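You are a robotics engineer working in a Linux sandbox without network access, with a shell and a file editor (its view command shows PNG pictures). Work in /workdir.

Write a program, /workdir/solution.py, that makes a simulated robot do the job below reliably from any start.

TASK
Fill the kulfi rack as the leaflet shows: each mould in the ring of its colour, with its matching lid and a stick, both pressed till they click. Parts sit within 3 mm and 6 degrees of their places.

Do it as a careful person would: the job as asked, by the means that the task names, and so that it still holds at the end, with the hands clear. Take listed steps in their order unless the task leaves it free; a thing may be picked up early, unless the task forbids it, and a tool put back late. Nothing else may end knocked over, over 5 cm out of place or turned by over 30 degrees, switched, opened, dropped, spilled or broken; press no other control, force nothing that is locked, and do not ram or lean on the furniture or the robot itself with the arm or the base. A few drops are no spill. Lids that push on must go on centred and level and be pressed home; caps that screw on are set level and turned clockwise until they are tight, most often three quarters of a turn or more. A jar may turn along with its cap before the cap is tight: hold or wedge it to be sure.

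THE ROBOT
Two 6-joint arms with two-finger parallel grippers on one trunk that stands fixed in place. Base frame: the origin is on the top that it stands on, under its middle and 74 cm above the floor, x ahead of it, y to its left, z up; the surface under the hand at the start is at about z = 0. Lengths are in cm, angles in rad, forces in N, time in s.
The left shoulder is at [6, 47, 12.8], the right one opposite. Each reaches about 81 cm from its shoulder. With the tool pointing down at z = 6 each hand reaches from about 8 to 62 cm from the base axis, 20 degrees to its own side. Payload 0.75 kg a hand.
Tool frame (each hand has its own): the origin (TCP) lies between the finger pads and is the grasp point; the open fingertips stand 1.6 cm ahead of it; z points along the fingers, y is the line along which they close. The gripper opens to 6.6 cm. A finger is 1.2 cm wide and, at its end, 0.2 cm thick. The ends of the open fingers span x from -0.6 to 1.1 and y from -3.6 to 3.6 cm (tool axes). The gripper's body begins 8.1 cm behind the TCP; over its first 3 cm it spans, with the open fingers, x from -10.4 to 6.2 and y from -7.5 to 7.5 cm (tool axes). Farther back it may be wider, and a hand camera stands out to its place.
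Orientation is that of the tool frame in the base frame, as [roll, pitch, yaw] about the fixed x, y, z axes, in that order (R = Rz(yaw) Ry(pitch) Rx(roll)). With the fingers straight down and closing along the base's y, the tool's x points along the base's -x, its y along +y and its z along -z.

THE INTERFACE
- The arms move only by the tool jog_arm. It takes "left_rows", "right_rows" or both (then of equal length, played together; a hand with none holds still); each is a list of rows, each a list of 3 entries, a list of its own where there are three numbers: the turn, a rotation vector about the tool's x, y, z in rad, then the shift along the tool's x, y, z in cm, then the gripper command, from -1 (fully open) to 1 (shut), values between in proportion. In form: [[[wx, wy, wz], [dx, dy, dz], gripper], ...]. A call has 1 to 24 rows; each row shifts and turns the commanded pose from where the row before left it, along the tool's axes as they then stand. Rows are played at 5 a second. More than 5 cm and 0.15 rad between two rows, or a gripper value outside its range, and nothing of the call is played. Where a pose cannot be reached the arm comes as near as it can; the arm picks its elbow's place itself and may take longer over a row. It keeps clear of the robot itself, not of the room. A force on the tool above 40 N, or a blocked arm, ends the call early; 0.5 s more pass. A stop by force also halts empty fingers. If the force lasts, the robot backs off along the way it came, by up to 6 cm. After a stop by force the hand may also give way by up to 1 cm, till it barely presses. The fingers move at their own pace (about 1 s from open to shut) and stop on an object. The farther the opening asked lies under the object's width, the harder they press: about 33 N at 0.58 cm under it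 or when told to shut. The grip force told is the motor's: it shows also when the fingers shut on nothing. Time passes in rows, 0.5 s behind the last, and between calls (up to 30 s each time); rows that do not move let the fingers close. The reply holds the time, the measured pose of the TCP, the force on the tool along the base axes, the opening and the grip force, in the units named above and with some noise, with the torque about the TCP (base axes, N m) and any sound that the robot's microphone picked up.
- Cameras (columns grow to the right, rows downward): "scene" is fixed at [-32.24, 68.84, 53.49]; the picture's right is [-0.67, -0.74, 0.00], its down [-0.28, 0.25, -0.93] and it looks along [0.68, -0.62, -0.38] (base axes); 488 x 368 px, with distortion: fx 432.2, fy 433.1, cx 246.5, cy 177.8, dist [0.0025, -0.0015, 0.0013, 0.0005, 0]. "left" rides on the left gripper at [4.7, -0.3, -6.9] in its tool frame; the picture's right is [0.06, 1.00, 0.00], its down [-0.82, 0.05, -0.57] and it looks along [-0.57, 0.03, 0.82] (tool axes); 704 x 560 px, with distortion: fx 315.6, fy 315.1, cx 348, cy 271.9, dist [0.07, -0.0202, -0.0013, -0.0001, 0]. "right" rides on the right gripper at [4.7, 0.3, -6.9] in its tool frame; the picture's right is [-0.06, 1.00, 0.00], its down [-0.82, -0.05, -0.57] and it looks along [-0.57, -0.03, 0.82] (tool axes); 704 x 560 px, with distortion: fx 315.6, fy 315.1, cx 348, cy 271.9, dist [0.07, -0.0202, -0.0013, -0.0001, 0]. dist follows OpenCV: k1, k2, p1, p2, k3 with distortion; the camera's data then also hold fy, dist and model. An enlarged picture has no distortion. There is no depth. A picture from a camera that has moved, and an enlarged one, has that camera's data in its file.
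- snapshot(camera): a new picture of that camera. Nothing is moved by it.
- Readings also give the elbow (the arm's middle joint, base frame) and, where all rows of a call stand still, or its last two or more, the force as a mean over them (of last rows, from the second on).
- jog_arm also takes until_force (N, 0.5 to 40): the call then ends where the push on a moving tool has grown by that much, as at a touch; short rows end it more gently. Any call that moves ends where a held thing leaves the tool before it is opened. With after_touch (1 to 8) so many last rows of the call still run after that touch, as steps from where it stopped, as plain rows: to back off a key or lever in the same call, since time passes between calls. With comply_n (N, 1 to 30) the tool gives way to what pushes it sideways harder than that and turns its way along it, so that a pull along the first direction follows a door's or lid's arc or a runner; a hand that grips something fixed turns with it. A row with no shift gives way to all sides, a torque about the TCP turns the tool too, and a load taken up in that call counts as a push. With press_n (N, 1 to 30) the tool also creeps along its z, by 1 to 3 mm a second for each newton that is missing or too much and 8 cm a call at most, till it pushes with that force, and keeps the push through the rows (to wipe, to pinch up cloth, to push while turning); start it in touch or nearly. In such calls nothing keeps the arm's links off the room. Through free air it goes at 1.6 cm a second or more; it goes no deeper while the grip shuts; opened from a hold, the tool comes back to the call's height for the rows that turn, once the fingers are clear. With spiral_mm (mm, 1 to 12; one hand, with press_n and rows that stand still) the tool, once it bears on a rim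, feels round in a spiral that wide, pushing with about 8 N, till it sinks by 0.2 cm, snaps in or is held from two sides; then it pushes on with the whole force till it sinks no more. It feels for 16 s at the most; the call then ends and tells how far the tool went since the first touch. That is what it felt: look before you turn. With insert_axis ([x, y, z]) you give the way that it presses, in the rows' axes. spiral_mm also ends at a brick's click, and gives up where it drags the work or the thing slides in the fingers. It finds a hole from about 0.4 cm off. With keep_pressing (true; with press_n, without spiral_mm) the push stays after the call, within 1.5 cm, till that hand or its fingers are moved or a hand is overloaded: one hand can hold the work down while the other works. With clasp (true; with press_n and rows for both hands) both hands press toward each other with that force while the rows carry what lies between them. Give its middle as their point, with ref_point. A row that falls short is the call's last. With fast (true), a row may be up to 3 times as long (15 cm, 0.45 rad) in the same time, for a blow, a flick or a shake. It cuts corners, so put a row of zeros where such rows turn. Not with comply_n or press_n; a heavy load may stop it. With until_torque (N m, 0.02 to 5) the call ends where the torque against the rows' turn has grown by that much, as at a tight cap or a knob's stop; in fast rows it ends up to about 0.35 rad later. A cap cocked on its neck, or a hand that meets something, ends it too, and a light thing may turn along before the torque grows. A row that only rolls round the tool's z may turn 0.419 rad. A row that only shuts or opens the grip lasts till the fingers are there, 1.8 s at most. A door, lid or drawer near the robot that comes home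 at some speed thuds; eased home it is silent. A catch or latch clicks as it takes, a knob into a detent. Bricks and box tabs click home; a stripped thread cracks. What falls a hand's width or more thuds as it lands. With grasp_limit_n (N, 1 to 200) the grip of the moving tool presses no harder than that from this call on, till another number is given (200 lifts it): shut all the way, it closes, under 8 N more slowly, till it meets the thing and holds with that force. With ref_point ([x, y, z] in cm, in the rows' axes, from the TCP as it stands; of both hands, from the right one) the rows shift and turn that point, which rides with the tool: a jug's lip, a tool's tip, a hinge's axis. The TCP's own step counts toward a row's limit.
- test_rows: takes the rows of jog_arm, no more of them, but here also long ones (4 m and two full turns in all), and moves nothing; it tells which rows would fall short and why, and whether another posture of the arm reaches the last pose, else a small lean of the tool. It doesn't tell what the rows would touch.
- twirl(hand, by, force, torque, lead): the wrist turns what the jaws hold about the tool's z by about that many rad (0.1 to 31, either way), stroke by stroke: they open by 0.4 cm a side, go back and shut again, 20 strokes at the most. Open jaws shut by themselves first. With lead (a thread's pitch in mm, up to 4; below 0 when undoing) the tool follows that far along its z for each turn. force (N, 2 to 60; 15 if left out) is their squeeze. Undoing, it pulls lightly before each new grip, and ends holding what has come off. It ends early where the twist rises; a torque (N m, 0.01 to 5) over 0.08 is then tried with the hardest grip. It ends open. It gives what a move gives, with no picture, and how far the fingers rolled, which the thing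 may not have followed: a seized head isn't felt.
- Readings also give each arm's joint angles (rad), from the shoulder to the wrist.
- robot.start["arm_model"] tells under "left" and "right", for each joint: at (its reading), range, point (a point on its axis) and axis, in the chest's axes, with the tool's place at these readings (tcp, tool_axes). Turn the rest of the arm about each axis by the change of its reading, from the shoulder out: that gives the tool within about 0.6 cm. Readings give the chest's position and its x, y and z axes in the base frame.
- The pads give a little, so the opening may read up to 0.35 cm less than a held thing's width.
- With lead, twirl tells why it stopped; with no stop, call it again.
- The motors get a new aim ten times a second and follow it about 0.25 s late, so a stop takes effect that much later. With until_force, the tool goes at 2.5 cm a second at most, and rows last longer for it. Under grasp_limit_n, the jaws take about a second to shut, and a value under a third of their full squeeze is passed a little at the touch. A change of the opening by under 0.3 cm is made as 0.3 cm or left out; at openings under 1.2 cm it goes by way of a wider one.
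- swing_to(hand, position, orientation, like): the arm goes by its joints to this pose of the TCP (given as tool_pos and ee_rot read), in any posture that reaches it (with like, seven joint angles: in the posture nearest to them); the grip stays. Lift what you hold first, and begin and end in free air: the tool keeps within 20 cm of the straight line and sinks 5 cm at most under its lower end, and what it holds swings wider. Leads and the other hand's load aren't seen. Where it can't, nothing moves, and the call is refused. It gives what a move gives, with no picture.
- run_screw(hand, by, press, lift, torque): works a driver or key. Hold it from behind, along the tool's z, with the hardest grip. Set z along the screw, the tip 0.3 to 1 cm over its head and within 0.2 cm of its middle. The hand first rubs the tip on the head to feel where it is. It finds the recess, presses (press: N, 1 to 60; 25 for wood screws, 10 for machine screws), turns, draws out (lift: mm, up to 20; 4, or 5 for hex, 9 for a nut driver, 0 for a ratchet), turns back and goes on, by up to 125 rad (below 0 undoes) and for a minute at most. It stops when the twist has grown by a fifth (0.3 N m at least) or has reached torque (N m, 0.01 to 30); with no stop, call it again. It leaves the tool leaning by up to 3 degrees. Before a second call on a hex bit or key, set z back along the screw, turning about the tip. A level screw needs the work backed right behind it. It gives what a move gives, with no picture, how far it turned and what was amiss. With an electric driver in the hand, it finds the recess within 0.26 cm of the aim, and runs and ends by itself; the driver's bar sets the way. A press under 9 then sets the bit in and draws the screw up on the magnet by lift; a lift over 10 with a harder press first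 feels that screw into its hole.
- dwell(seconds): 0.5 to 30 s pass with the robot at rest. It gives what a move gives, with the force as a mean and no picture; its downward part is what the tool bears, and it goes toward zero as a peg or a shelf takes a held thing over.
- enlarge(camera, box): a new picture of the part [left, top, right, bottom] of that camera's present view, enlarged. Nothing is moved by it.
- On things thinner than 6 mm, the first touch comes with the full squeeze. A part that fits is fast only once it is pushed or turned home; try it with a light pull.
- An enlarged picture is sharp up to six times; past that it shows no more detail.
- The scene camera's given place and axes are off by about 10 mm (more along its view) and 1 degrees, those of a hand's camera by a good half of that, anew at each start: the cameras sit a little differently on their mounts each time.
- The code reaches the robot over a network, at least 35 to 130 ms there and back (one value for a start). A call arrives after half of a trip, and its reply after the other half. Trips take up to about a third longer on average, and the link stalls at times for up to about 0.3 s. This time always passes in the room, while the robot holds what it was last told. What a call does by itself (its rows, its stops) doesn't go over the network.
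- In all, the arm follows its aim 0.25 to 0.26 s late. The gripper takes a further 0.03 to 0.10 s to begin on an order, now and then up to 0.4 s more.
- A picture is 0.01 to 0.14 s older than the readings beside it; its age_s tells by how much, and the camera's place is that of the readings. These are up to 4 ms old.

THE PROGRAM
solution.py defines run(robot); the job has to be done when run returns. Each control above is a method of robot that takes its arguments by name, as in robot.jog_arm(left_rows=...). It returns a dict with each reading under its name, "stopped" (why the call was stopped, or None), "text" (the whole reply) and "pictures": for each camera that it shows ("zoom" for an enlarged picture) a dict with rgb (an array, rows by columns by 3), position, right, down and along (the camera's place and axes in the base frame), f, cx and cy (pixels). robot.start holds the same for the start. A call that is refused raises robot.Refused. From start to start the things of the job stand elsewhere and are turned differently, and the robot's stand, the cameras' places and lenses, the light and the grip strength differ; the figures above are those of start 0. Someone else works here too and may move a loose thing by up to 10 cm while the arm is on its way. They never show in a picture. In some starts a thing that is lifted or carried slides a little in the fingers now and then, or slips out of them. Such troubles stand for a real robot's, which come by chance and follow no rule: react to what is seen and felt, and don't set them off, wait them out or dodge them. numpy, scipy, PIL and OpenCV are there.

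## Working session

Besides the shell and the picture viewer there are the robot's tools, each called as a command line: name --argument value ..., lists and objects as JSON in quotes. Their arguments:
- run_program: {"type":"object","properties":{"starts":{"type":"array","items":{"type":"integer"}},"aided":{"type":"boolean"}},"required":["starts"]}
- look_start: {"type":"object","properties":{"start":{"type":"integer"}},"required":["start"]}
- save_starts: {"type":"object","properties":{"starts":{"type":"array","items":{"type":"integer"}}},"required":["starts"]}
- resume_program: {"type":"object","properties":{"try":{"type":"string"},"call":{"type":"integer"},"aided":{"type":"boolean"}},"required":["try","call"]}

Start 0 reads:
t: 0.0
left_tool_pos: [39.65, 46.96, 29.2]
left_ee_rot: [3.138, -0.014, -3.141]
left_force: [0.1, 0.7, -0.5]
left_torque: [0.04, 0.0, 0.02]
left_gripper_width: 6.6
left_finger_force: 0.0
left_joint angles: [0.002, -0.045, 0.0, 1.41, -0.003, 1.792, 0.002]
left_elbow: [10.59, 47.01, 42.98]
right_tool_pos: [29.78, -29.37, 29.77]
right_ee_rot: [-3.133, -0.011, -3.14]
right_force: [-1.1, 0.3, 0.6]
right_torque: [-0.02, 0.04, 0.01]
right_gripper_width: 6.6
right_finger_force: 0.0
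right_joint angles: [0.639, -0.178, 0.0, 1.534, 0.0, 1.799, 0.635]
right_elbow: [6.4, -46.72, 43.39]
chest position: [0.02, 0.01, 12.8]
chest axes: [[1.0, -0.0002, 0.0], [0.0002, 1.0, 0.0], [0.0, 0.0, 1.0]]
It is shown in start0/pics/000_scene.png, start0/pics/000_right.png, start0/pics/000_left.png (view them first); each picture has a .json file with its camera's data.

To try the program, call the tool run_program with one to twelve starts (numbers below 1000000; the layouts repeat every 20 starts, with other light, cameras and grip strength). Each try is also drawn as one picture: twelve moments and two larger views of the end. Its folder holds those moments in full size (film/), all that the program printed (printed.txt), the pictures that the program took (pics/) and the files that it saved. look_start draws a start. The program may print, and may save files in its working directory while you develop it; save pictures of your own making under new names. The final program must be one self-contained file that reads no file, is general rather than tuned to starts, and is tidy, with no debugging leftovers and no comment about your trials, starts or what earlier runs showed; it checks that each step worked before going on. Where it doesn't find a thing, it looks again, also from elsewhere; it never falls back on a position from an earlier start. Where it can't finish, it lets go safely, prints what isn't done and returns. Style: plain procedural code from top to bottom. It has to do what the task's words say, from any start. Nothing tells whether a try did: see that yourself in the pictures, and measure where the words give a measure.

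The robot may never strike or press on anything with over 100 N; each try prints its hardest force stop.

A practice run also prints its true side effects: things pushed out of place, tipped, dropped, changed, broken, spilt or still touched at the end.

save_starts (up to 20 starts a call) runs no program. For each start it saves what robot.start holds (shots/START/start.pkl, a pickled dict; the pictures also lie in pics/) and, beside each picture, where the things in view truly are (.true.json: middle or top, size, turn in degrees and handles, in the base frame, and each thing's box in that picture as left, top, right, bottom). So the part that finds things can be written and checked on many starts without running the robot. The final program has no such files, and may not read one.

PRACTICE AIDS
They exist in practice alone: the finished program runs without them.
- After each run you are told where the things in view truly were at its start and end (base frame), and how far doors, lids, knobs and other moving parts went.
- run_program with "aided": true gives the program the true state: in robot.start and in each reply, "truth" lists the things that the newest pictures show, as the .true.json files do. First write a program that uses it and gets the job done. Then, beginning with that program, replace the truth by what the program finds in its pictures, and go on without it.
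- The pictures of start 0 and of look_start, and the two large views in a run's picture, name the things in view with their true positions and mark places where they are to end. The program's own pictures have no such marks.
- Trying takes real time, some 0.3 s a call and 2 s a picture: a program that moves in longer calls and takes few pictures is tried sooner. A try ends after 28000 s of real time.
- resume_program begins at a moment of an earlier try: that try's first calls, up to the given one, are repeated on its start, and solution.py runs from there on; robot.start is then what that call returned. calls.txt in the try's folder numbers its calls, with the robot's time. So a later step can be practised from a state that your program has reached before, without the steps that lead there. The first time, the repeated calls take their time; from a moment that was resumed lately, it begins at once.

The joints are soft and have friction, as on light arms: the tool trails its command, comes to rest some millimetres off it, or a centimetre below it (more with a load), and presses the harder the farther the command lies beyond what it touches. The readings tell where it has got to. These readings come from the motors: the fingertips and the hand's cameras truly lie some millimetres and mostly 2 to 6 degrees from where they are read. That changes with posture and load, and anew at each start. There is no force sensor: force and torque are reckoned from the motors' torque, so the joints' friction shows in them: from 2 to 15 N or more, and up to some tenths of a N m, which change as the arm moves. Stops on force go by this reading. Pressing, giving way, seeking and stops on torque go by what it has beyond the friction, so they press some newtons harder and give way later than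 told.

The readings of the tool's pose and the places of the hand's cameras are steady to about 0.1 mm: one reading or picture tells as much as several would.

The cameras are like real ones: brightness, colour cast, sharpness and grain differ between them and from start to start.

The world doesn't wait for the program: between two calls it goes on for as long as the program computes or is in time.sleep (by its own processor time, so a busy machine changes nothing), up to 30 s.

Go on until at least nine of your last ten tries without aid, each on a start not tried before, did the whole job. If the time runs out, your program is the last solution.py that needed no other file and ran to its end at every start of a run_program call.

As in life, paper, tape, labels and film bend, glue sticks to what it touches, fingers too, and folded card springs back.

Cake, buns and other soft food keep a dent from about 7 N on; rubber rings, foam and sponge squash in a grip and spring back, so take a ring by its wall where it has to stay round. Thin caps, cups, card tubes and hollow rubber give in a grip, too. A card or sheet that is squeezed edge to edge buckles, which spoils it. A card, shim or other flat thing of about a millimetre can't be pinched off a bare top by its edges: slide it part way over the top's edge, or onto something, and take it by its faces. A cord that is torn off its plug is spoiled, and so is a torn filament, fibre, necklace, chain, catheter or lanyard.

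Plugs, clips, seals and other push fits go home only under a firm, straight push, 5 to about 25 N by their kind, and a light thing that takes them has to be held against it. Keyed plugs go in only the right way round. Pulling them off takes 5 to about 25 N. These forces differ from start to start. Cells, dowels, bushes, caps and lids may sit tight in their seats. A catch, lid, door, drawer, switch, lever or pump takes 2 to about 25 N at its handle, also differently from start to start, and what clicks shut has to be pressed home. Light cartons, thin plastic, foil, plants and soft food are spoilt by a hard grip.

```bash
cd /workdir; ls -laR . | head -50; cat start0/pics/*.json
```

```text
.:
total 16
drwxr-xr-x  4 agent agent 4096 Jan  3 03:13 .
drwxr-xr-x 22 root  root  4096 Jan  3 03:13 ..
drwxr-xr-x  2 agent agent 4096 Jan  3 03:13 pics
drwxr-xr-x  3 agent agent 4096 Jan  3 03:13 start0

./pics:
total 8
drwxr-xr-x 2 agent agent 4096 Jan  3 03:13 .
drwxr-xr-x 4 agent agent 4096 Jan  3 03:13 ..

./start0:
total 12
drwxr-xr-x 3 agent agent 4096 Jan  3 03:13 .
drwxr-xr-x 4 agent agent 4096 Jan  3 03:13 ..
drwxr-xr-x 2 agent agent 4096 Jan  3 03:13 pics

./start0/pics:
total 1284
drwxr-xr-x 2 agent agent   4096 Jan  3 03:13 .
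drwxr-xr-x 3 agent agent   4096 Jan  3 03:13 ..
-rw-r--r-- 1 agent agent    272 Jan  1  1970 000_left.json
-rw-r--r-- 1 agent agent 449454 Jan  1  1970 000_left.png
-rw-r--r-- 1 agent agent    275 Jan  1  1970 000_right.json
-rw-r--r-- 1 agent agent 547786 Jan  1  1970 000_right.png
-rw-r--r-- 1 agent agent    274 Jan  1  1970 000_scene.json
-rw-r--r-- 1 agent agent 294098 Jan  1  1970 000_scene.png
{"position": [34.95, 46.57, 36.17], "right": [-0.0605, 0.9982, 0.0038], "down": [0.8249, 0.0478, 0.5632], "along": [0.562, 0.0373, -0.8263], "f": 315.6, "cx": 348.0, "cy": 271.9, "fy": 315.1, "dist": [0.07, -0.0202, -0.0013, -0.0001, 0], "model": "radial", "age_s": 0.047}{"position": [25.19, -29.0, 36.73], "right": [0.0583, 0.9982, -0.0087], "down": [0.8226, -0.0431, 0.5669], "along": [0.5656, -0.0402, -0.8237], "f": 315.6, "cx": 348.0, "cy": 271.9, "fy": 315.1, "dist": [0.07, -0.0202, -0.0013, -0.0001, 0], "model": "radial", "age_s": 0.053}{"position": [-32.24, 68.84, 53.49], "right": [-0.6736, -0.7391, 0.0], "down": [-0.278, 0.2534, -0.9265], "along": [0.6848, -0.6241, -0.3762], "f": 432.2, "cx": 246.5, "cy": 177.8, "fy": 433.1, "dist": [0.0025, -0.0015, 0.0013, 0.0005, 0], "model": "radial", "age_s": 0.085}
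```

View /workdir/start0/pics/000_scene.png

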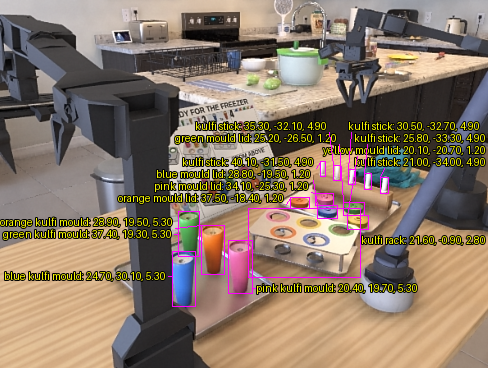

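View /workdir/start0/pics/000_right.png

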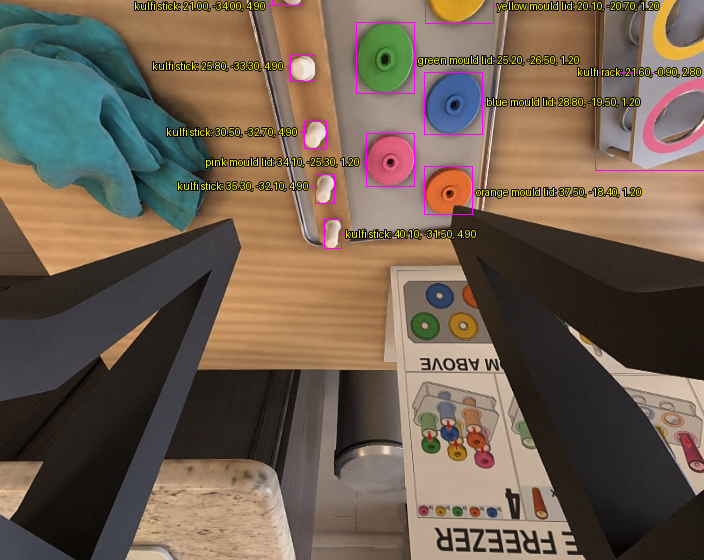

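View /workdir/start0/pics/000_left.png

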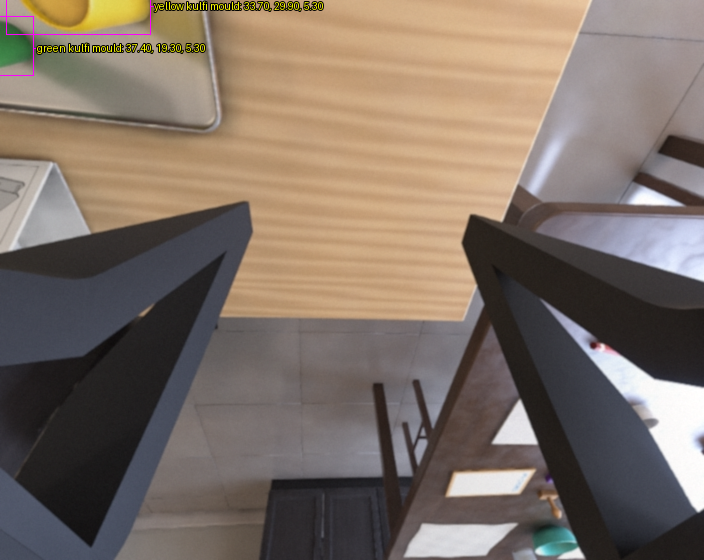

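save_starts --starts '[0,1,2,3,4,5,6,7,8,9]'

```text
shots/0: start.pkl, pics/000_scene.true.json, pics/000_right.true.json, pics/000_left.true.json
shots/1: start.pkl, pics/000_scene.true.json, pics/000_right.true.json, pics/000_left.true.json
shots/2: start.pkl, pics/000_scene.true.json, pics/000_right.true.json, pics/000_left.true.json
shots/3: start.pkl, pics/000_scene.true.json, pics/000_right.true.json, pics/000_left.true.json
shots/4: start.pkl, pics/000_scene.true.json, pics/000_right.true.json, pics/000_left.true.json
shots/5: start.pkl, pics/000_scene.true.json, pics/000_right.true.json, pics/000_left.true.json
shots/6: start.pkl, pics/000_scene.true.json, pics/000_right.true.json, pics/000_left.true.json
shots/7: start.pkl, pics/000_scene.true.json, pics/000_right.true.json, pics/000_left.true.json
shots/8: start.pkl, pics/000_scene.true.json, pics/000_right.true.json, pics/000_left.true.json
shots/9: start.pkl, pics/000_scene.true.json, pics/000_right.true.json, pics/000_left.true.json
```

```bash
cd /workdir; ls -R shots | head -40; nproc; free -g; python3 -c "import cv2, scipy, numpy, PIL; print(cv2.__version__, scipy.__version__, numpy.__version__, PIL.__version__)"; python3 --version; pip list 2>/dev/null | head -50
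```

```text
shots:
0
1
2
3
4
5
6
7
8
9

shots/0:
pics
start.pkl

shots/0/pics:
000_left.json
000_left.png
000_left.true.json
000_right.json
000_right.png
000_right.true.json
000_scene.json
000_scene.png
000_scene.true.json

shots/1:
pics
start.pkl

shots/1/pics:
000_left.json
000_left.png
000_left.true.json
000_right.json
000_right.png
000_right.true.json
000_scene.json
000_scene.png
2
               total        used        free      shared  buff/cache   available
Mem:               3           0           3           0           0           3
Swap:              0           0           0
4.12.0 1.16.1 2.3.5 12.3.0
Python 3.13.15
```

save_starts --starts '[10,11,12,13,14,15,16,17,18,19]'

```text
shots/10: start.pkl, pics/000_scene.true.json, pics/000_right.true.json, pics/000_left.true.json
shots/11: start.pkl, pics/000_scene.true.json, pics/000_right.true.json, pics/000_left.true.json
shots/12: start.pkl, pics/000_scene.true.json, pics/000_right.true.json, pics/000_left.true.json
shots/13: start.pkl, pics/000_scene.true.json, pics/000_right.true.json, pics/000_left.true.json
shots/14: start.pkl, pics/000_scene.true.json, pics/000_right.true.json, pics/000_left.true.json
shots/15: start.pkl, pics/000_scene.true.json, pics/000_right.true.json, pics/000_left.true.json
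shots/16: start.pkl, pics/000_scene.true.json, pics/000_right.true.json, pics/000_left.true.json
shots/17: start.pkl, pics/000_scene.true.json, pics/000_right.true.json, pics/000_left.true.json
shots/18: start.pkl, pics/000_scene.true.json, pics/000_right.true.json, pics/000_left.true.json
shots/19: start.pkl, pics/000_scene.true.json, pics/000_right.true.json, pics/000_left.true.json
```

```bash
cd /workdir; cat shots/0/pics/*.true.json; echo; python3 -c "
import pickle
d=pickle.load(open('shots/0/start.pkl','rb'))
for k,v in d.items():
    if k=='pictures':
        for c,p in v.items(): print(c,{a:(b if a!='rgb' else b.shape) for a,b in p.items()})
    else: print(k,':',v)
"
```

```text
{"time_s": 0.0, "things": [{"name": "kulfi rack", "centre": [21.6, -0.9, 2.8], "size": [22.6, 13.6, 5.6], "yaw": -158.0, "tilt": 0, "foot_top_z": [0.0, 5.6]}, {"name": "pink kulfi mould", "centre": [20.4, 19.7, 5.3], "size": [4.5, 4.5, 9.7], "yaw": -91.0, "tilt": 0, "foot_top_z": [0.4, 10.1]}, {"name": "yellow kulfi mould", "centre": [33.7, 29.9, 5.3], "size": [4.5, 4.5, 9.7], "yaw": -91.0, "tilt": 0, "foot_top_z": [0.4, 10.1], "box": [6, -25, 150, 34]}, {"name": "green kulfi mould", "centre": [37.4, 19.3, 5.3], "size": [4.5, 4.5, 9.7], "yaw": -91.0, "tilt": 0, "foot_top_z": [0.4, 10.1], "box": [-23, 16, 33, 75]}, {"name": "orange kulfi mould", "centre": [28.9, 19.5, 5.3], "size": [4.5, 4.5, 9.7], "yaw": -91.0, "tilt": 0, "foot_top_z": [0.4, 10.1]}, {"name": "blue kulfi mould", "centre": [24.7, 30.1, 5.3], "size": [4.5, 4.5, 9.7], "yaw": -91.0, "tilt": 0, "foot_top_z": [0.4, 10.1]}, {"name": "pink mould lid", "centre": [34.1, -25.3, 1.2], "size": [5.2, 5.2, 1.6], "yaw": -83.0, "tilt": 0, "foot_top_z": [0.4, 2.0]}, {"name": "kulfi stick", "centre": [21.0, -34.0, 4.9], "size": [1.7, 1.7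, 8.8], "yaw": -83.0, "tilt": 0, "foot_top_z": [0.5, 9.3]}, {"name": "yellow mould lid", "centre": [20.1, -20.7, 1.2], "size": [5.2, 5.2, 1.6], "yaw": -83.0, "tilt": 0, "foot_top_z": [0.4, 2.0]}, {"name": "kulfi stick", "centre": [25.8, -33.3, 4.9], "size": [1.7, 1.7, 8.8], "yaw": -83.0, "tilt": 0, "foot_top_z": [0.5, 9.3]}, {"name": "green mould lid", "centre": [25.2, -26.5, 1.2], "size": [5.2, 5.2, 1.6], "yaw": -83.0, "tilt": 0, "foot_top_z": [0.4, 2.0]}, {"name": "kulfi stick", "centre": [30.5, -32.7, 4.9], "size": [1.7, 1.7, 8.8], "yaw": -83.0, "tilt": 0, "foot_top_z": [0.5, 9.3]}, {"name": "orange mould lid", "centre": [37.5, -18.4, 1.2], "size": [5.2, 5.2, 1.6], "yaw": -83.0, "tilt": 0, "foot_top_z": [0.4, 2.0]}, {"name": "kulfi stick", "centre": [35.3, -32.1, 4.9], "size": [1.7, 1.7, 8.8], "yaw": -83.0, "tilt": 0, "foot_top_z": [0.5, 9.3]}, {"name": "blue mould lid", "centre": [28.8, -19.5, 1.2], "size": [5.2, 5.2, 1.6], "yaw": -83.0, "tilt": 0, "foot_top_z": [0.4, 2.0]}, {"name": "kulfi stick", "centre": [40.1, -31.5, 4.9], "size": [1.7, 1.7, 8.8], "yaw": -83.0, "tilt": 0, "foot_top_z": [0.5, 9.3]}]}{"time_s": 0.0, "things": [{"name": "kulfi rack", "centre": [21.6, -0.9, 2.8], "size": [22.6, 13.6, 5.6], "yaw": -158.0, "tilt": 0, "foot_top_z": [0.0, 5.6], "box": [595, -25, 718, 170]}, {"name": "pink kulfi mould", "centre": [20.4, 19.7, 5.3], "size": [4.5, 4.5, 9.7], "yaw": -91.0, "tilt": 0, "foot_top_z": [0.4, 10.1]}, {"name": "yellow kulfi mould", "centre": [33.7, 29.9, 5.3], "size": [4.5, 4.5, 9.7], "yaw": -91.0, "tilt": 0, "foot_top_z": [0.4, 10.1]}, {"name": "green kulfi mould", "centre": [37.4, 19.3, 5.3], "size": [4.5, 4.5, 9.7], "yaw": -91.0, "tilt": 0, "foot_top_z": [0.4, 10.1]}, {"name": "orange kulfi mould", "centre": [28.9, 19.5, 5.3], "size": [4.5, 4.5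, 9.7], "yaw": -91.0, "tilt": 0, "foot_top_z": [0.4, 10.1]}, {"name": "blue kulfi mould", "centre": [24.7, 30.1, 5.3], "size": [4.5, 4.5, 9.7], "yaw": -91.0, "tilt": 0, "foot_top_z": [0.4, 10.1]}, {"name": "pink mould lid", "centre": [34.1, -25.3, 1.2], "size": [5.2, 5.2, 1.6], "yaw": -83.0, "tilt": 0, "foot_top_z": [0.4, 2.0], "box": [366, 133, 414, 186]}, {"name": "kulfi stick", "centre": [21.0, -34.0, 4.9], "size": [1.7, 1.7, 8.8], "yaw": -83.0, "tilt": 0, "foot_top_z": [0.5, 9.3], "box": [272, -20, 303, 5]}, {"name": "yellow mould lid", "centre": [20.1, -20.7, 1.2], "size": [5.2, 5.2, 1.6], "yaw": -83.0, "tilt": 0, "foot_top_z": [0.4, 2.0], "box": [425, -22, 493, 23]}, {"name": "kulfi stick", "centre": [25.8, -33.3, 4.9], "size": [1.7, 1.7, 8.8], "yaw": -83.0, "tilt": 0, "foot_top_z": [0.5, 9.3], "box": [290, 55, 315, 81]}, {"name": "green mould lid", "centre": [25.2, -26.5, 1.2], "size": [5.2, 5.2, 1.6], "yaw": -83.0, "tilt": 0, "foot_top_z": [0.4, 2.0], "box": [356, 22, 414, 93]}, {"name": "kulfi stick", "centre": [30.5, -32.7, 4.9], "size": [1.7, 1.7, 8.8], "yaw": -83.0, "tilt": 0, "foot_top_z": [0.5, 9.3], "box": [304, 121, 326, 148]}, {"name": "orange mould lid", "centre": [37.5, -18.4, 1.2], "size": [5.2, 5.2, 1.6], "yaw": -83.0, "tilt": 0, "foot_top_z": [0.4, 2.0], "box": [424, 166, 472, 214]}, {"name": "kulfi stick", "centre": [35.3, -32.1, 4.9], "size": [1.7, 1.7, 8.8], "yaw": -83.0, "tilt": 0, "foot_top_z": [0.5, 9.3], "box": [315, 174, 334, 203]}, {"name": "blue mould lid", "centre": [28.8, -19.5, 1.2], "size": [5.2, 5.2, 1.6], "yaw": -83.0, "tilt": 0, "foot_top_z": [0.4, 2.0], "box": [424, 72, 482, 134]}, {"name": "kulfi stick", "centre": [40.1, -31.5, 4.9], "size": [1.7, 1.7, 8.8], "yaw": -83.0, "tilt": 0, "foot_top_z": [0.5, 9.3], "box": [324, 219, 341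, 248]}]}{"time_s": 0.0, "things": [{"name": "kulfi rack", "centre": [21.6, -0.9, 2.8], "size": [22.6, 13.6, 5.6], "yaw": -158.0, "tilt": 0, "foot_top_z": [0.0, 5.6], "box": [248, 208, 360, 277]}, {"name": "pink kulfi mould", "centre": [20.4, 19.7, 5.3], "size": [4.5, 4.5, 9.7], "yaw": -91.0, "tilt": 0, "foot_top_z": [0.4, 10.1], "box": [228, 240, 252, 293]}, {"name": "yellow kulfi mould", "centre": [33.7, 29.9, 5.3], "size": [4.5, 4.5, 9.7], "yaw": -91.0, "tilt": 0, "foot_top_z": [0.4, 10.1]}, {"name": "green kulfi mould", "centre": [37.4, 19.3, 5.3], "size": [4.5, 4.5, 9.7], "yaw": -91.0, "tilt": 0, "foot_top_z": [0.4, 10.1], "box": [178, 211, 199, 256]}, {"name": "orange kulfi mould", "centre": [28.9, 19.5, 5.3], "size": [4.5, 4.5, 9.7], "yaw": -91.0, "tilt": 0, "foot_top_z": [0.4, 10.1], "box": [201, 225, 224, 274]}, {"name": "blue kulfi mould", "centre": [24.7, 30.1, 5.3], "size": [4.5, 4.5, 9.7], "yaw": -91.0, "tilt": 0, "foot_top_z": [0.4, 10.1], "box": [172, 251, 195, 306]}, {"name": "pink mould lid", "centre": [34.1, -25.3, 1.2], "size": [5.2, 5.2, 1.6], "yaw": -83.0, "tilt": 0, "foot_top_z": [0.4, 2.0], "box": [315, 193, 333, 205]}, {"name": "kulfi stick", "centre": [21.0, -34.0, 4.9], "size": [1.7, 1.7, 8.8], "yaw": -83.0, "tilt": 0, "foot_top_z": [0.5, 9.3], "box": [380, 177, 388, 193]}, {"name": "yellow mould lid", "centre": [20.1, -20.7, 1.2], "size": [5.2, 5.2, 1.6], "yaw": -83.0, "tilt": 0, "foot_top_z": [0.4, 2.0], "box": [347, 215, 368, 229]}, {"name": "kulfi stick", "centre": [25.8, -33.3, 4.9], "size": [1.7, 1.7, 8.8], "yaw": -83.0, "tilt": 0, "foot_top_z": [0.5, 9.3], "box": [364, 173, 371, 189]}, {"name": "green mould lid", "centre": [25.2, -26.5, 1.2], "size": [5.2, 5.2, 1.6], "yaw": -83.0, "tilt": 0, "foot_top_z": [0.4, 2.0], "box": [343, 202, 364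, 215]}, {"name": "kulfi stick", "centre": [30.5, -32.7, 4.9], "size": [1.7, 1.7, 8.8], "yaw": -83.0, "tilt": 0, "foot_top_z": [0.5, 9.3], "box": [348, 169, 355, 184]}, {"name": "orange mould lid", "centre": [37.5, -18.4, 1.2], "size": [5.2, 5.2, 1.6], "yaw": -83.0, "tilt": 0, "foot_top_z": [0.4, 2.0], "box": [290, 197, 309, 208]}, {"name": "kulfi stick", "centre": [35.3, -32.1, 4.9], "size": [1.7, 1.7, 8.8], "yaw": -83.0, "tilt": 0, "foot_top_z": [0.5, 9.3], "box": [333, 165, 340, 180]}, {"name": "blue mould lid", "centre": [28.8, -19.5, 1.2], "size": [5.2, 5.2, 1.6], "yaw": -83.0, "tilt": 0, "foot_top_z": [0.4, 2.0], "box": [317, 205, 337, 218]}, {"name": "kulfi stick", "centre": [40.1, -31.5, 4.9], "size": [1.7, 1.7, 8.8], "yaw": -83.0, "tilt": 0, "foot_top_z": [0.5, 9.3], "box": [320, 161, 325, 176]}]}
stopped : None
text : t: 0.0
left_tool_pos: [39.65, 46.96, 29.2]
left_ee_rot: [3.138, -0.014, -3.141]
left_force: [0.1, 0.7, -0.5]
left_torque: [0.04, 0.0, 0.02]
left_gripper_width: 6.6
left_finger_force: 0.0
left_joint angles: [0.002, -0.045, 0.0, 1.41, -0.003, 1.792, 0.002]
left_elbow: [10.59, 47.01, 42.98]
right_tool_pos: [29.78, -29.37, 29.77]
right_ee_rot: [-3.133, -0.011, -3.14]
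right_force: [-1.1, 0.3, 0.6]
right_torque: [-0.02, 0.04, 0.01]
right_gripper_width: 6.6
right_finger_force: 0.0
right_joint angles: [0.639, -0.178, 0.0, 1.534, 0.0, 1.799, 0.635]
right_elbow: [6.4, -46.72, 43.39]
chest position: [0.02, 0.01, 12.8]
chest axes: [[1.0, -0.0002, 0.0], [0.0002, 1.0, 0.0], [0.0, 0.0, 1.0]]
t : 0.0
left_tool_pos : [39.65, 46.96, 29.2]
left_ee_rot : [3.138, -0.014, -3.141]
left_force : [0.1, 0.7, -0.5]
left_torque : [0.04, 0.0, 0.02]
left_gripper_width : 6.6
left_finger_force : 0.0
left_joint angles : [0.002, -0.045, 0.0, 1.41, -0.003, 1.792, 0.002]
left_elbow : [10.59, 47.01, 42.98]
right_tool_pos : [29.78, -29.37, 29.77]
right_ee_rot : [-3.133, -0.011, -3.14]
right_force : [-1.1, 0.3, 0.6]
right_torque : [-0.02, 0.04, 0.01]
right_gripper_width : 6.6
right_finger_force : 0.0
right_joint angles : [0.639, -0.178, 0.0, 1.534, 0.0, 1.799, 0.635]
right_elbow : [6.4, -46.72, 43.39]
chest position : [0.02, 0.01, 12.8]
chest axes : [[1.0, -0.0002, 0.0], [0.0002, 1.0, 0.0], [0.0, 0.0, 1.0]]
scene {'position': array([-32.24,  68.84,  53.49]), 'right': array([-0.6736, -0.7391,  0.    ]), 'down': array([-0.278 ,  0.2534, -0.9265]), 'along': array([ 0.6848, -0.6241, -0.3762]), 'f': 432.2, 'cx': 246.5, 'cy': 177.8, 'fy': 433.1, 'dist': array([ 0.0025, -0.0015,  0.0013,  0.0005,  0.    ]), 'model': 'radial', 'age_s': 0.085, 'rgb': (368, 488, 3)}
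right {'position': array([ 25.19, -29.  ,  36.73]), 'right': array([ 0.0583,  0.9982, -0.0087]), 'down': array([ 0.8226, -0.0431,  0.5669]), 'along': array([ 0.5656, -0.0402, -0.8237]), 'f': 315.6, 'cx': 348.0, 'cy': 271.9, 'fy': 315.1, 'dist': array([ 0.07  , -0.0202, -0.0013, -0.0001,  0.    ]), 'model': 'radial', 'age_s': 0.053, 'rgb': (560, 704, 3)}
left {'position': array([34.95, 46.57, 36.17]), 'right': array([-0.0605,  0.9982,  0.0038]), 'down': array([0.8249, 0.0478, 0.5632]), 'along': array([ 0.562 ,  0.0373, -0.8263]), 'f': 315.6, 'cx': 348.0, 'cy': 271.9, 'fy': 315.1, 'dist': array([ 0.07  , -0.0202, -0.0013, -0.0001,  0.    ]), 'model': 'radial', 'age_s': 0.047, 'rgb': (560, 704, 3)}
arm_model : {'left': {'at': [0.00262, -0.04573, 0.0, 1.4111, -0.00262, 1.79193, 0.00157], 'range': [[-3.05433, 3.05433], [-1.81514, 1.22173], [0.0, 0.0], [0.03491, 3.10669], [-3.05433, 3.05433], [-1.8326, 2.19911], [-3.05433, 3.05433]], 'point': [[6.0, 47.0, -4.8], [6.0, 47.0, 0.0], [6.0, 47.0, 0.0], [10.58, 46.99, 30.24], [30.16, 46.94, 34.33], [39.95, 46.91, 36.37], [39.78, 46.94, 25.89]], 'axis': [[0.0, 0.0, -1.0], [0.0025, 1.0, 0.0], [0.0, 0.0, 0.0], [0.0025, 1.0, 0.0], [-0.979, 0.0025, -0.2041], [0.002, 1.0, 0.0026], [0.0156, -0.0027, 0.9999]], 'slides': [False, False, False, False, False, False, False], 'tcp': [39.64, 46.97, 16.39], 'tool_axes': [[-0.9999, -0.0004, 0.0148], [-0.0004, 1.0, 0.0027], [-0.0148, 0.0027, -0.9999]]}, 'right': {'at': [0.63809, -0.17767, 0.0, 1.53467, -0.00017, 1.79856, 0.63617], 'range': [[-3.05433, 3.05433], [-1.81514, 1.22173], [0.0, 0.0], [0.03491, 3.10669], [-3.05433, 3.05433], [-1.8326, 2.19911], [-3.05433, 3.05433]], 'point': [[6.0, -47.0, -4.8], [6.0, -47.0, 0.0], [6.0, -47.0, 0.0], [6.45, -46.67, 30.58], [22.15, -35.02, 34.83], [30.0, -29.2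, 36.95], [29.88, -29.29, 26.47]], 'axis': [[0.0, 0.0, 1.0], [-0.5957, 0.8032, 0.0], [0.0, 0.0, 0.0], [-0.5957, 0.8032, 0.0], [0.785, 0.5821, 0.2121], [-0.5956, 0.8033, -0.0001], [-0.0112, -0.0085, -0.9999]], 'slides': [False, False, False, False, False, False, False], 'tcp': [29.78, -29.37, 16.97], 'tool_axes': [[-0.9999, -0.0011, 0.0105], [-0.0012, 1.0, -0.0085], [-0.0104, -0.0085, -0.9999]]}}
```

```bash
cd /workdir; mkdir -p tmp; python3 -c "
import pickle, json, numpy as np
from PIL import Image
ims=[]
for s in range(20):
    d=pickle.load(open(f'shots/{s}/start.pkl','rb'))
    ims.append(d['pictures']['scene']['rgb'])
    t=json.load(open(f'shots/{s}/pics/000_scene.true.json'))['things']
    print(s, 'L',d['left_tool_pos'],d['left_ee_rot'],'R',d['right_tool_pos'],d['right_ee_rot'], 'scene',d['pictures']['scene']['position'],d['pictures']['scene']['f'], d['pictures']['scene']['rgb'].shape, d['pictures']['left']['f'],d['pictures']['left']['rgb'].shape, d['chest position'], d['left_elbow'])
    for x in t: print('    ',x['name'],x['centre'],x['size'],x['yaw'],x['foot_top_z']) if s<4 or 'rack' in x['name'] else None
for k in range(2):
    rows=[]
    for r in range(3):
        row=[]
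        for c in range(3):
            i=k*9+r*3+c
            row.append(np.array(Image.fromarray(ims[i]).resize((488,368))))
        rows.append(np.hstack(row))
    Image.fromarray(np.vstack(rows)).save(f'tmp/scenes{k}.png')
"
```

```text
0 L [39.65, 46.96, 29.2] [3.138, -0.014, -3.141] R [29.78, -29.37, 29.77] [-3.133, -0.011, -3.14] scene [-32.24  68.84  53.49] 432.2 (368, 488, 3) 315.6 (560, 704, 3) [0.02, 0.01, 12.8] [10.59, 47.01, 42.98]
     kulfi rack [21.6, -0.9, 2.8] [22.6, 13.6, 5.6] -158.0 [0.0, 5.6]
     pink kulfi mould [20.4, 19.7, 5.3] [4.5, 4.5, 9.7] -91.0 [0.4, 10.1]
     yellow kulfi mould [33.7, 29.9, 5.3] [4.5, 4.5, 9.7] -91.0 [0.4, 10.1]
     green kulfi mould [37.4, 19.3, 5.3] [4.5, 4.5, 9.7] -91.0 [0.4, 10.1]
     orange kulfi mould [28.9, 19.5, 5.3] [4.5, 4.5, 9.7] -91.0 [0.4, 10.1]
     blue kulfi mould [24.7, 30.1, 5.3] [4.5, 4.5, 9.7] -91.0 [0.4, 10.1]
     pink mould lid [34.1, -25.3, 1.2] [5.2, 5.2, 1.6] -83.0 [0.4, 2.0]
     kulfi stick [21.0, -34.0, 4.9] [1.7, 1.7, 8.8] -83.0 [0.5, 9.3]
     yellow mould lid [20.1, -20.7, 1.2] [5.2, 5.2, 1.6] -83.0 [0.4, 2.0]
     kulfi stick [25.8, -33.3, 4.9] [1.7, 1.7, 8.8] -83.0 [0.5, 9.3]
     green mould lid [25.2, -26.5, 1.2] [5.2, 5.2, 1.6] -83.0 [0.4, 2.0]
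     kulfi stick [30.5, -32.7, 4.9] [1.7, 1.7, 8.8] -83.0 [0.5, 9.3]
     orange mould lid [37.5, -18.4, 1.2] [5.2, 5.2, 1.6] -83.0 [0.4, 2.0]
     kulfi stick [35.3, -32.1, 4.9] [1.7, 1.7, 8.8] -83.0 [0.5, 9.3]
     blue mould lid [28.8, -19.5, 1.2] [5.2, 5.2, 1.6] -83.0 [0.4, 2.0]
     kulfi stick [40.1, -31.5, 4.9] [1.7, 1.7, 8.8] -83.0 [0.5, 9.3]
1 L [34.26, 8.17, 22.7] [3.128, -0.011, 3.136] R [31.85, -14.94, 22.79] [-3.129, -0.01, -3.138] scene [  4.34 -70.6   34.13] 502.6 (368, 488, 3) 315.6 (560, 704, 3) [0.0, 0.01, 12.82] [17.2, 31.7, 36.79]
     kulfi rack [38.3, 6.9, 2.8] [22.6, 13.6, 5.6] -17.0 [0.0, 5.6]
     pink kulfi mould [25.3, 30.7, 5.3] [4.5, 4.5, 9.7] -91.0 [0.4, 10.1]
     yellow kulfi mould [38.6, 40.9, 5.3] [4.5, 4.5, 9.7] -91.0 [0.4, 10.1]
     green kulfi mould [42.3, 30.3, 5.3] [4.5, 4.5, 9.7] -91.0 [0.4, 10.1]
     orange kulfi mould [33.8, 30.5, 5.3] [4.5, 4.5, 9.7] -91.0 [0.4, 10.1]
     blue kulfi mould [29.6, 41.1, 5.3] [4.5, 4.5, 9.7] -91.0 [0.4, 10.1]
     pink mould lid [38.8, -16.2, 1.2] [5.2, 5.2, 1.6] -94.0 [0.4, 2.0]
     kulfi stick [24.3, -22.2, 4.9] [1.7, 1.7, 8.8] -94.0 [0.5, 9.3]
     yellow mould lid [25.9, -9.0, 1.2] [5.2, 5.2, 1.6] -94.0 [0.4, 2.0]
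     kulfi stick [29.1, -22.5, 4.9] [1.7, 1.7, 8.8] -94.0 [0.5, 9.3]
     green mould lid [29.8, -15.6, 1.2] [5.2, 5.2, 1.6] -94.0 [0.4, 2.0]
     kulfi stick [33.9, -22.8, 4.9] [1.7, 1.7, 8.8] -94.0 [0.5, 9.3]
     orange mould lid [43.5, -10.0, 1.2] [5.2, 5.2, 1.6] -94.0 [0.4, 2.0]
     kulfi stick [38.6, -23.1, 4.9] [1.7, 1.7, 8.8] -94.0 [0.5, 9.3]
     blue mould lid [34.7, -9.5, 1.2] [5.2, 5.2, 1.6] -94.0 [0.4, 2.0]
     kulfi stick [43.4, -23.4, 4.9] [1.7, 1.7, 8.8] -94.0 [0.5, 9.3]
2 L [33.87, 9.76, 22.76] [3.128, -0.01, 3.137] R [30.92, -16.89, 22.78] [-3.129, -0.01, -3.136] scene [-31.46 -48.95  43.14] 502.6 (368, 488, 3) 315.6 (560, 704, 3) [-0.0, -0.0, 12.79] [16.32, 33.2, 38.08]
     kulfi rack [33.5, 11.3, 2.8] [22.6, 13.6, 5.6] -29.0 [0.0, 5.6]
     pink kulfi mould [24.5, 31.0, 5.3] [4.5, 4.5, 9.7] -90.0 [0.4, 10.1]
     yellow kulfi mould [37.5, 41.5, 5.3] [4.5, 4.5, 9.7] -90.0 [0.4, 10.1]
     green kulfi mould [41.5, 31.0, 5.3] [4.5, 4.5, 9.7] -90.0 [0.4, 10.1]
     orange kulfi mould [33.0, 31.0, 5.3] [4.5, 4.5, 9.7] -90.0 [0.4, 10.1]
     blue kulfi mould [28.5, 41.5, 5.3] [4.5, 4.5, 9.7] -90.0 [0.4, 10.1]
     pink mould lid [37.2, -18.5, 1.2] [5.2, 5.2, 1.6] -93.0 [0.4, 2.0]
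     kulfi stick [22.8, -24.7, 4.9] [1.7, 1.7, 8.8] -93.0 [0.5, 9.3]
     yellow mould lid [24.2, -11.5, 1.2] [5.2, 5.2, 1.6] -93.0 [0.4, 2.0]
     kulfi stick [27.6, -24.9, 4.9] [1.7, 1.7, 8.8] -93.0 [0.5, 9.3]
     green mould lid [28.2, -18.0, 1.2] [5.2, 5.2, 1.6] -93.0 [0.4, 2.0]
     kulfi stick [32.4, -25.1, 4.9] [1.7, 1.7, 8.8] -93.0 [0.5, 9.3]
     orange mould lid [41.8, -12.3, 1.2] [5.2, 5.2, 1.6] -93.0 [0.4, 2.0]
     kulfi stick [37.2, -25.4, 4.9] [1.7, 1.7, 8.8] -93.0 [0.5, 9.3]
     blue mould lid [33.0, -11.9, 1.2] [5.2, 5.2, 1.6] -93.0 [0.4, 2.0]
     kulfi stick [42.0, -25.6, 4.9] [1.7, 1.7, 8.8] -93.0 [0.5, 9.3]
3 L [34.02, 9.04, 22.76] [3.128, -0.01, 3.134] R [29.5, -19.47, 27.49] [-3.131, -0.009, -3.138] scene [-29.34 -50.33  47.52] 502.6 (368, 488, 3) 315.6 (560, 704, 3) [0.01, 0.0, 12.8] [16.7, 32.5, 37.5]
     kulfi rack [32.5, 12.7, 2.8] [22.6, 13.6, 5.6] -162.0 [0.0, 5.6]
     pink kulfi mould [24.5, 31.0, 5.3] [4.5, 4.5, 9.7] -90.0 [0.4, 10.1]
     yellow kulfi mould [37.5, 41.5, 5.3] [4.5, 4.5, 9.7] -90.0 [0.4, 10.1]
     green kulfi mould [41.5, 31.0, 5.3] [4.5, 4.5, 9.7] -90.0 [0.4, 10.1]
     orange kulfi mould [33.0, 31.0, 5.3] [4.5, 4.5, 9.7] -90.0 [0.4, 10.1]
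     blue kulfi mould [28.5, 41.5, 5.3] [4.5, 4.5, 9.7] -90.0 [0.4, 10.1]
     pink mould lid [37.5, -18.9, 1.2] [5.2, 5.2, 1.6] -90.0 [0.4, 2.0]
     kulfi stick [23.4, -25.9, 4.9] [1.7, 1.7, 8.8] -90.0 [0.5, 9.3]
     yellow mould lid [24.1, -12.6, 1.2] [5.2, 5.2, 1.6] -90.0 [0.4, 2.0]
     kulfi stick [28.2, -25.9, 4.9] [1.7, 1.7, 8.8] -90.0 [0.5, 9.3]
     green mould lid [28.5, -19.0, 1.2] [5.2, 5.2, 1.6] -90.0 [0.4, 2.0]
     kulfi stick [33.0, -25.8, 4.9] [1.7, 1.7, 8.8] -90.0 [0.5, 9.3]
     orange mould lid [41.7, -12.5, 1.2] [5.2, 5.2, 1.6] -90.0 [0.4, 2.0]
     kulfi stick [37.8, -25.8, 4.9] [1.7, 1.7, 8.8] -90.0 [0.5, 9.3]
     blue mould lid [32.9, -12.5, 1.2] [5.2, 5.2, 1.6] -90.0 [0.4, 2.0]
     kulfi stick [42.6, -25.8, 4.9] [1.7, 1.7, 8.8] -90.0 [0.5, 9.3]
4 L [28.34, 5.49, 27.51] [3.126, -0.007, 3.136] R [40.3, -34.77, 25.24] [-3.135, -0.016, -3.138] scene [ 5.32 82.48 32.46] 502.6 (368, 488, 3) 315.6 (560, 704, 3) [-0.01, -0.0, 12.8] [15.29, 29.61, 36.2]
     kulfi rack [37.8, 5.7, 2.8] [22.6, 13.6, 5.6] 84.0 [0.0, 5.6]
5 L [34.46, 7.25, 25.55] [3.128, -0.01, 3.136] R [31.87, -15.02, 22.77] [-3.128, -0.01, -3.138] scene [ -22.96 -135.79   67.3 ] 502.6 (368, 488, 3) 315.6 (560, 704, 3) [-0.01, -0.0, 12.79] [18.31, 29.8, 34.89]
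     kulfi rack [36.4, 8.3, 2.8] [22.6, 13.6, 5.6] 101.0 [0.0, 5.6]
6 L [33.41, 11.21, 22.7] [3.126, -0.01, 3.136] R [30.67, -17.32, 25.25] [-3.131, -0.01, -3.138] scene [-23.99 -56.45  38.4 ] 502.6 (368, 488, 3) 315.6 (560, 704, 3) [-0.01, 0.01, 12.8] [15.5, 34.49, 39.12]
     kulfi rack [26.5, 11.1, 2.8] [22.6, 13.6, 5.6] 161.0 [0.0, 5.6]
7 L [32.81, 12.79, 22.75] [3.127, -0.011, 3.135] R [30.56, -17.7, 28.37] [-3.131, -0.009, -3.136] scene [-21.77 -52.46  50.78] 502.6 (368, 488, 3) 315.6 (560, 704, 3) [0.01, -0.0, 12.79] [14.61, 35.98, 39.99]
     kulfi rack [26.2, 11.7, 2.8] [22.6, 13.6, 5.6] -82.0 [0.0, 5.6]
8 L [27.74, 7.46, 28.15] [3.127, -0.01, 3.134] R [31.61, -15.56, 22.8] [-3.131, -0.012, -3.136] scene [-24.97 -57.08  38.68] 502.6 (368, 488, 3) 315.6 (560, 704, 3) [-0.02, 0.01, 12.8] [14.33, 31.98, 38.09]
     kulfi rack [41.7, 6.8, 2.8] [22.6, 13.6, 5.6] -109.0 [0.0, 5.6]
9 L [28.28, 5.69, 26.29] [3.126, -0.009, 3.136] R [30.77, -17.16, 28.37] [-3.131, -0.01, -3.137] scene [-28.97 -49.53  44.95] 502.6 (368, 488, 3) 315.6 (560, 704, 3) [0.0, 0.0, 12.8] [14.9, 30.49, 36.99]
     kulfi rack [28.3, 8.8, 2.8] [22.6, 13.6, 5.6] 127.0 [0.0, 5.6]
10 L [34.08, 9.06, 22.68] [3.126, -0.011, 3.138] R [35.45, -21.94, 22.87] [-3.133, -0.01, -3.139] scene [-92.33 163.91  99.42] 502.6 (368, 488, 3) 315.6 (560, 704, 3) [-0.01, 0.0, 12.79] [16.7, 32.51, 37.49]
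     kulfi rack [29.0, 10.8, 2.8] [22.6, 13.6, 5.6] 39.0 [0.0, 5.6]
11 L [34.37, 7.71, 22.73] [3.128, -0.011, 3.136] R [36.46, -20.21, 22.78] [-3.13, -0.014, -3.138] scene [13.06 88.38 43.55] 502.6 (368, 488, 3) 315.6 (560, 704, 3) [0.0, -0.0, 12.81] [17.39, 31.19, 36.39]
     kulfi rack [29.4, 9.5, 2.8] [22.6, 13.6, 5.6] 140.0 [0.0, 5.6]
12 L [33.75, 9.98, 22.76] [3.13, -0.009, 3.135] R [26.36, -11.67, 28.27] [-3.129, -0.009, -3.136] scene [ 8.51 88.65 45.89] 500.6 (368, 488, 3) 315.6 (560, 704, 3) [0.0, -0.01, 12.78] [16.2, 33.49, 38.29]
     kulfi rack [37.4, 10.8, 2.8] [22.6, 13.6, 5.6] -42.0 [0.0, 5.6]
13 L [34.08, 8.74, 22.69] [3.126, -0.012, 3.135] R [31.0, -16.9, 22.84] [-3.131, -0.009, -3.136] scene [ 17.32 -69.74  50.43] 502.6 (368, 488, 3) 315.6 (560, 704, 3) [-0.01, 0.0, 12.79] [16.9, 32.2, 37.3]
     kulfi rack [28.5, 9.1, 2.8] [22.6, 13.6, 5.6] -30.0 [0.0, 5.6]
14 L [33.28, 11.58, 22.77] [3.128, -0.009, 3.136] R [31.76, -15.19, 22.8] [-3.131, -0.012, -3.136] scene [-32.48 -48.98  38.17] 502.6 (368, 488, 3) 315.6 (560, 704, 3) [0.0, -0.02, 12.79] [15.29, 34.88, 39.31]
     kulfi rack [33.8, 8.0, 2.8] [22.6, 13.6, 5.6] 58.0 [0.0, 5.6]
15 L [33.33, 11.52, 22.76] [3.128, -0.009, 3.136] R [34.84, -23.01, 22.87] [-3.131, -0.009, -3.138] scene [-26.54 -56.62  35.19] 502.6 (368, 488, 3) 315.6 (560, 704, 3) [-0.01, 0.0, 12.79] [15.3, 34.9, 39.33]
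     kulfi rack [33.2, 8.1, 2.8] [22.6, 13.6, 5.6] 150.0 [0.0, 5.6]
16 L [34.53, 6.7, 22.68] [3.126, -0.01, 3.135] R [32.04, -14.76, 22.78] [-3.129, -0.011, -3.136] scene [11.48 89.99 41.01] 502.6 (368, 488, 3) 315.6 (560, 704, 3) [-0.0, -0.0, 12.79] [17.89, 30.1, 35.39]
     kulfi rack [30.5, 9.8, 2.8] [22.6, 13.6, 5.6] 115.0 [0.0, 5.6]
17 L [33.06, 12.21, 22.76] [3.128, -0.01, 3.136] R [32.32, -14.05, 22.83] [-3.13, -0.009, -3.138] scene [ 0.   91.92 42.  ] 502.6 (368, 488, 3) 315.6 (560, 704, 3) [-0.0, 0.01, 12.8] [14.9, 35.48, 39.71]
     kulfi rack [26.8, 10.9, 2.8] [22.6, 13.6, 5.6] 177.0 [0.0, 5.6]
18 L [33.47, 11.03, 22.73] [3.129, -0.01, 3.136] R [34.41, -23.57, 24.92] [-3.131, -0.009, -3.138] scene [-27.93 -54.59  31.37] 478.4 (368, 488, 3) 315.6 (560, 704, 3) [-0.01, -0.01, 12.81] [15.6, 34.4, 38.98]
     kulfi rack [25.5, 11.1, 2.8] [22.6, 13.6, 5.6] -170.0 [0.0, 5.6]
19 L [28.6, 3.78, 27.31] [3.128, -0.009, 3.136] R [36.37, -20.35, 22.77] [-3.129, -0.012, -3.136] scene [-46.91  95.34  65.19] 502.6 (368, 488, 3) 315.6 (560, 704, 3) [0.01, 0.0, 12.8] [16.39, 27.2, 33.7]
     kulfi rack [21.6, 9.8, 2.8] [22.6, 13.6, 5.6] 14.0 [0.0, 5.6]
```

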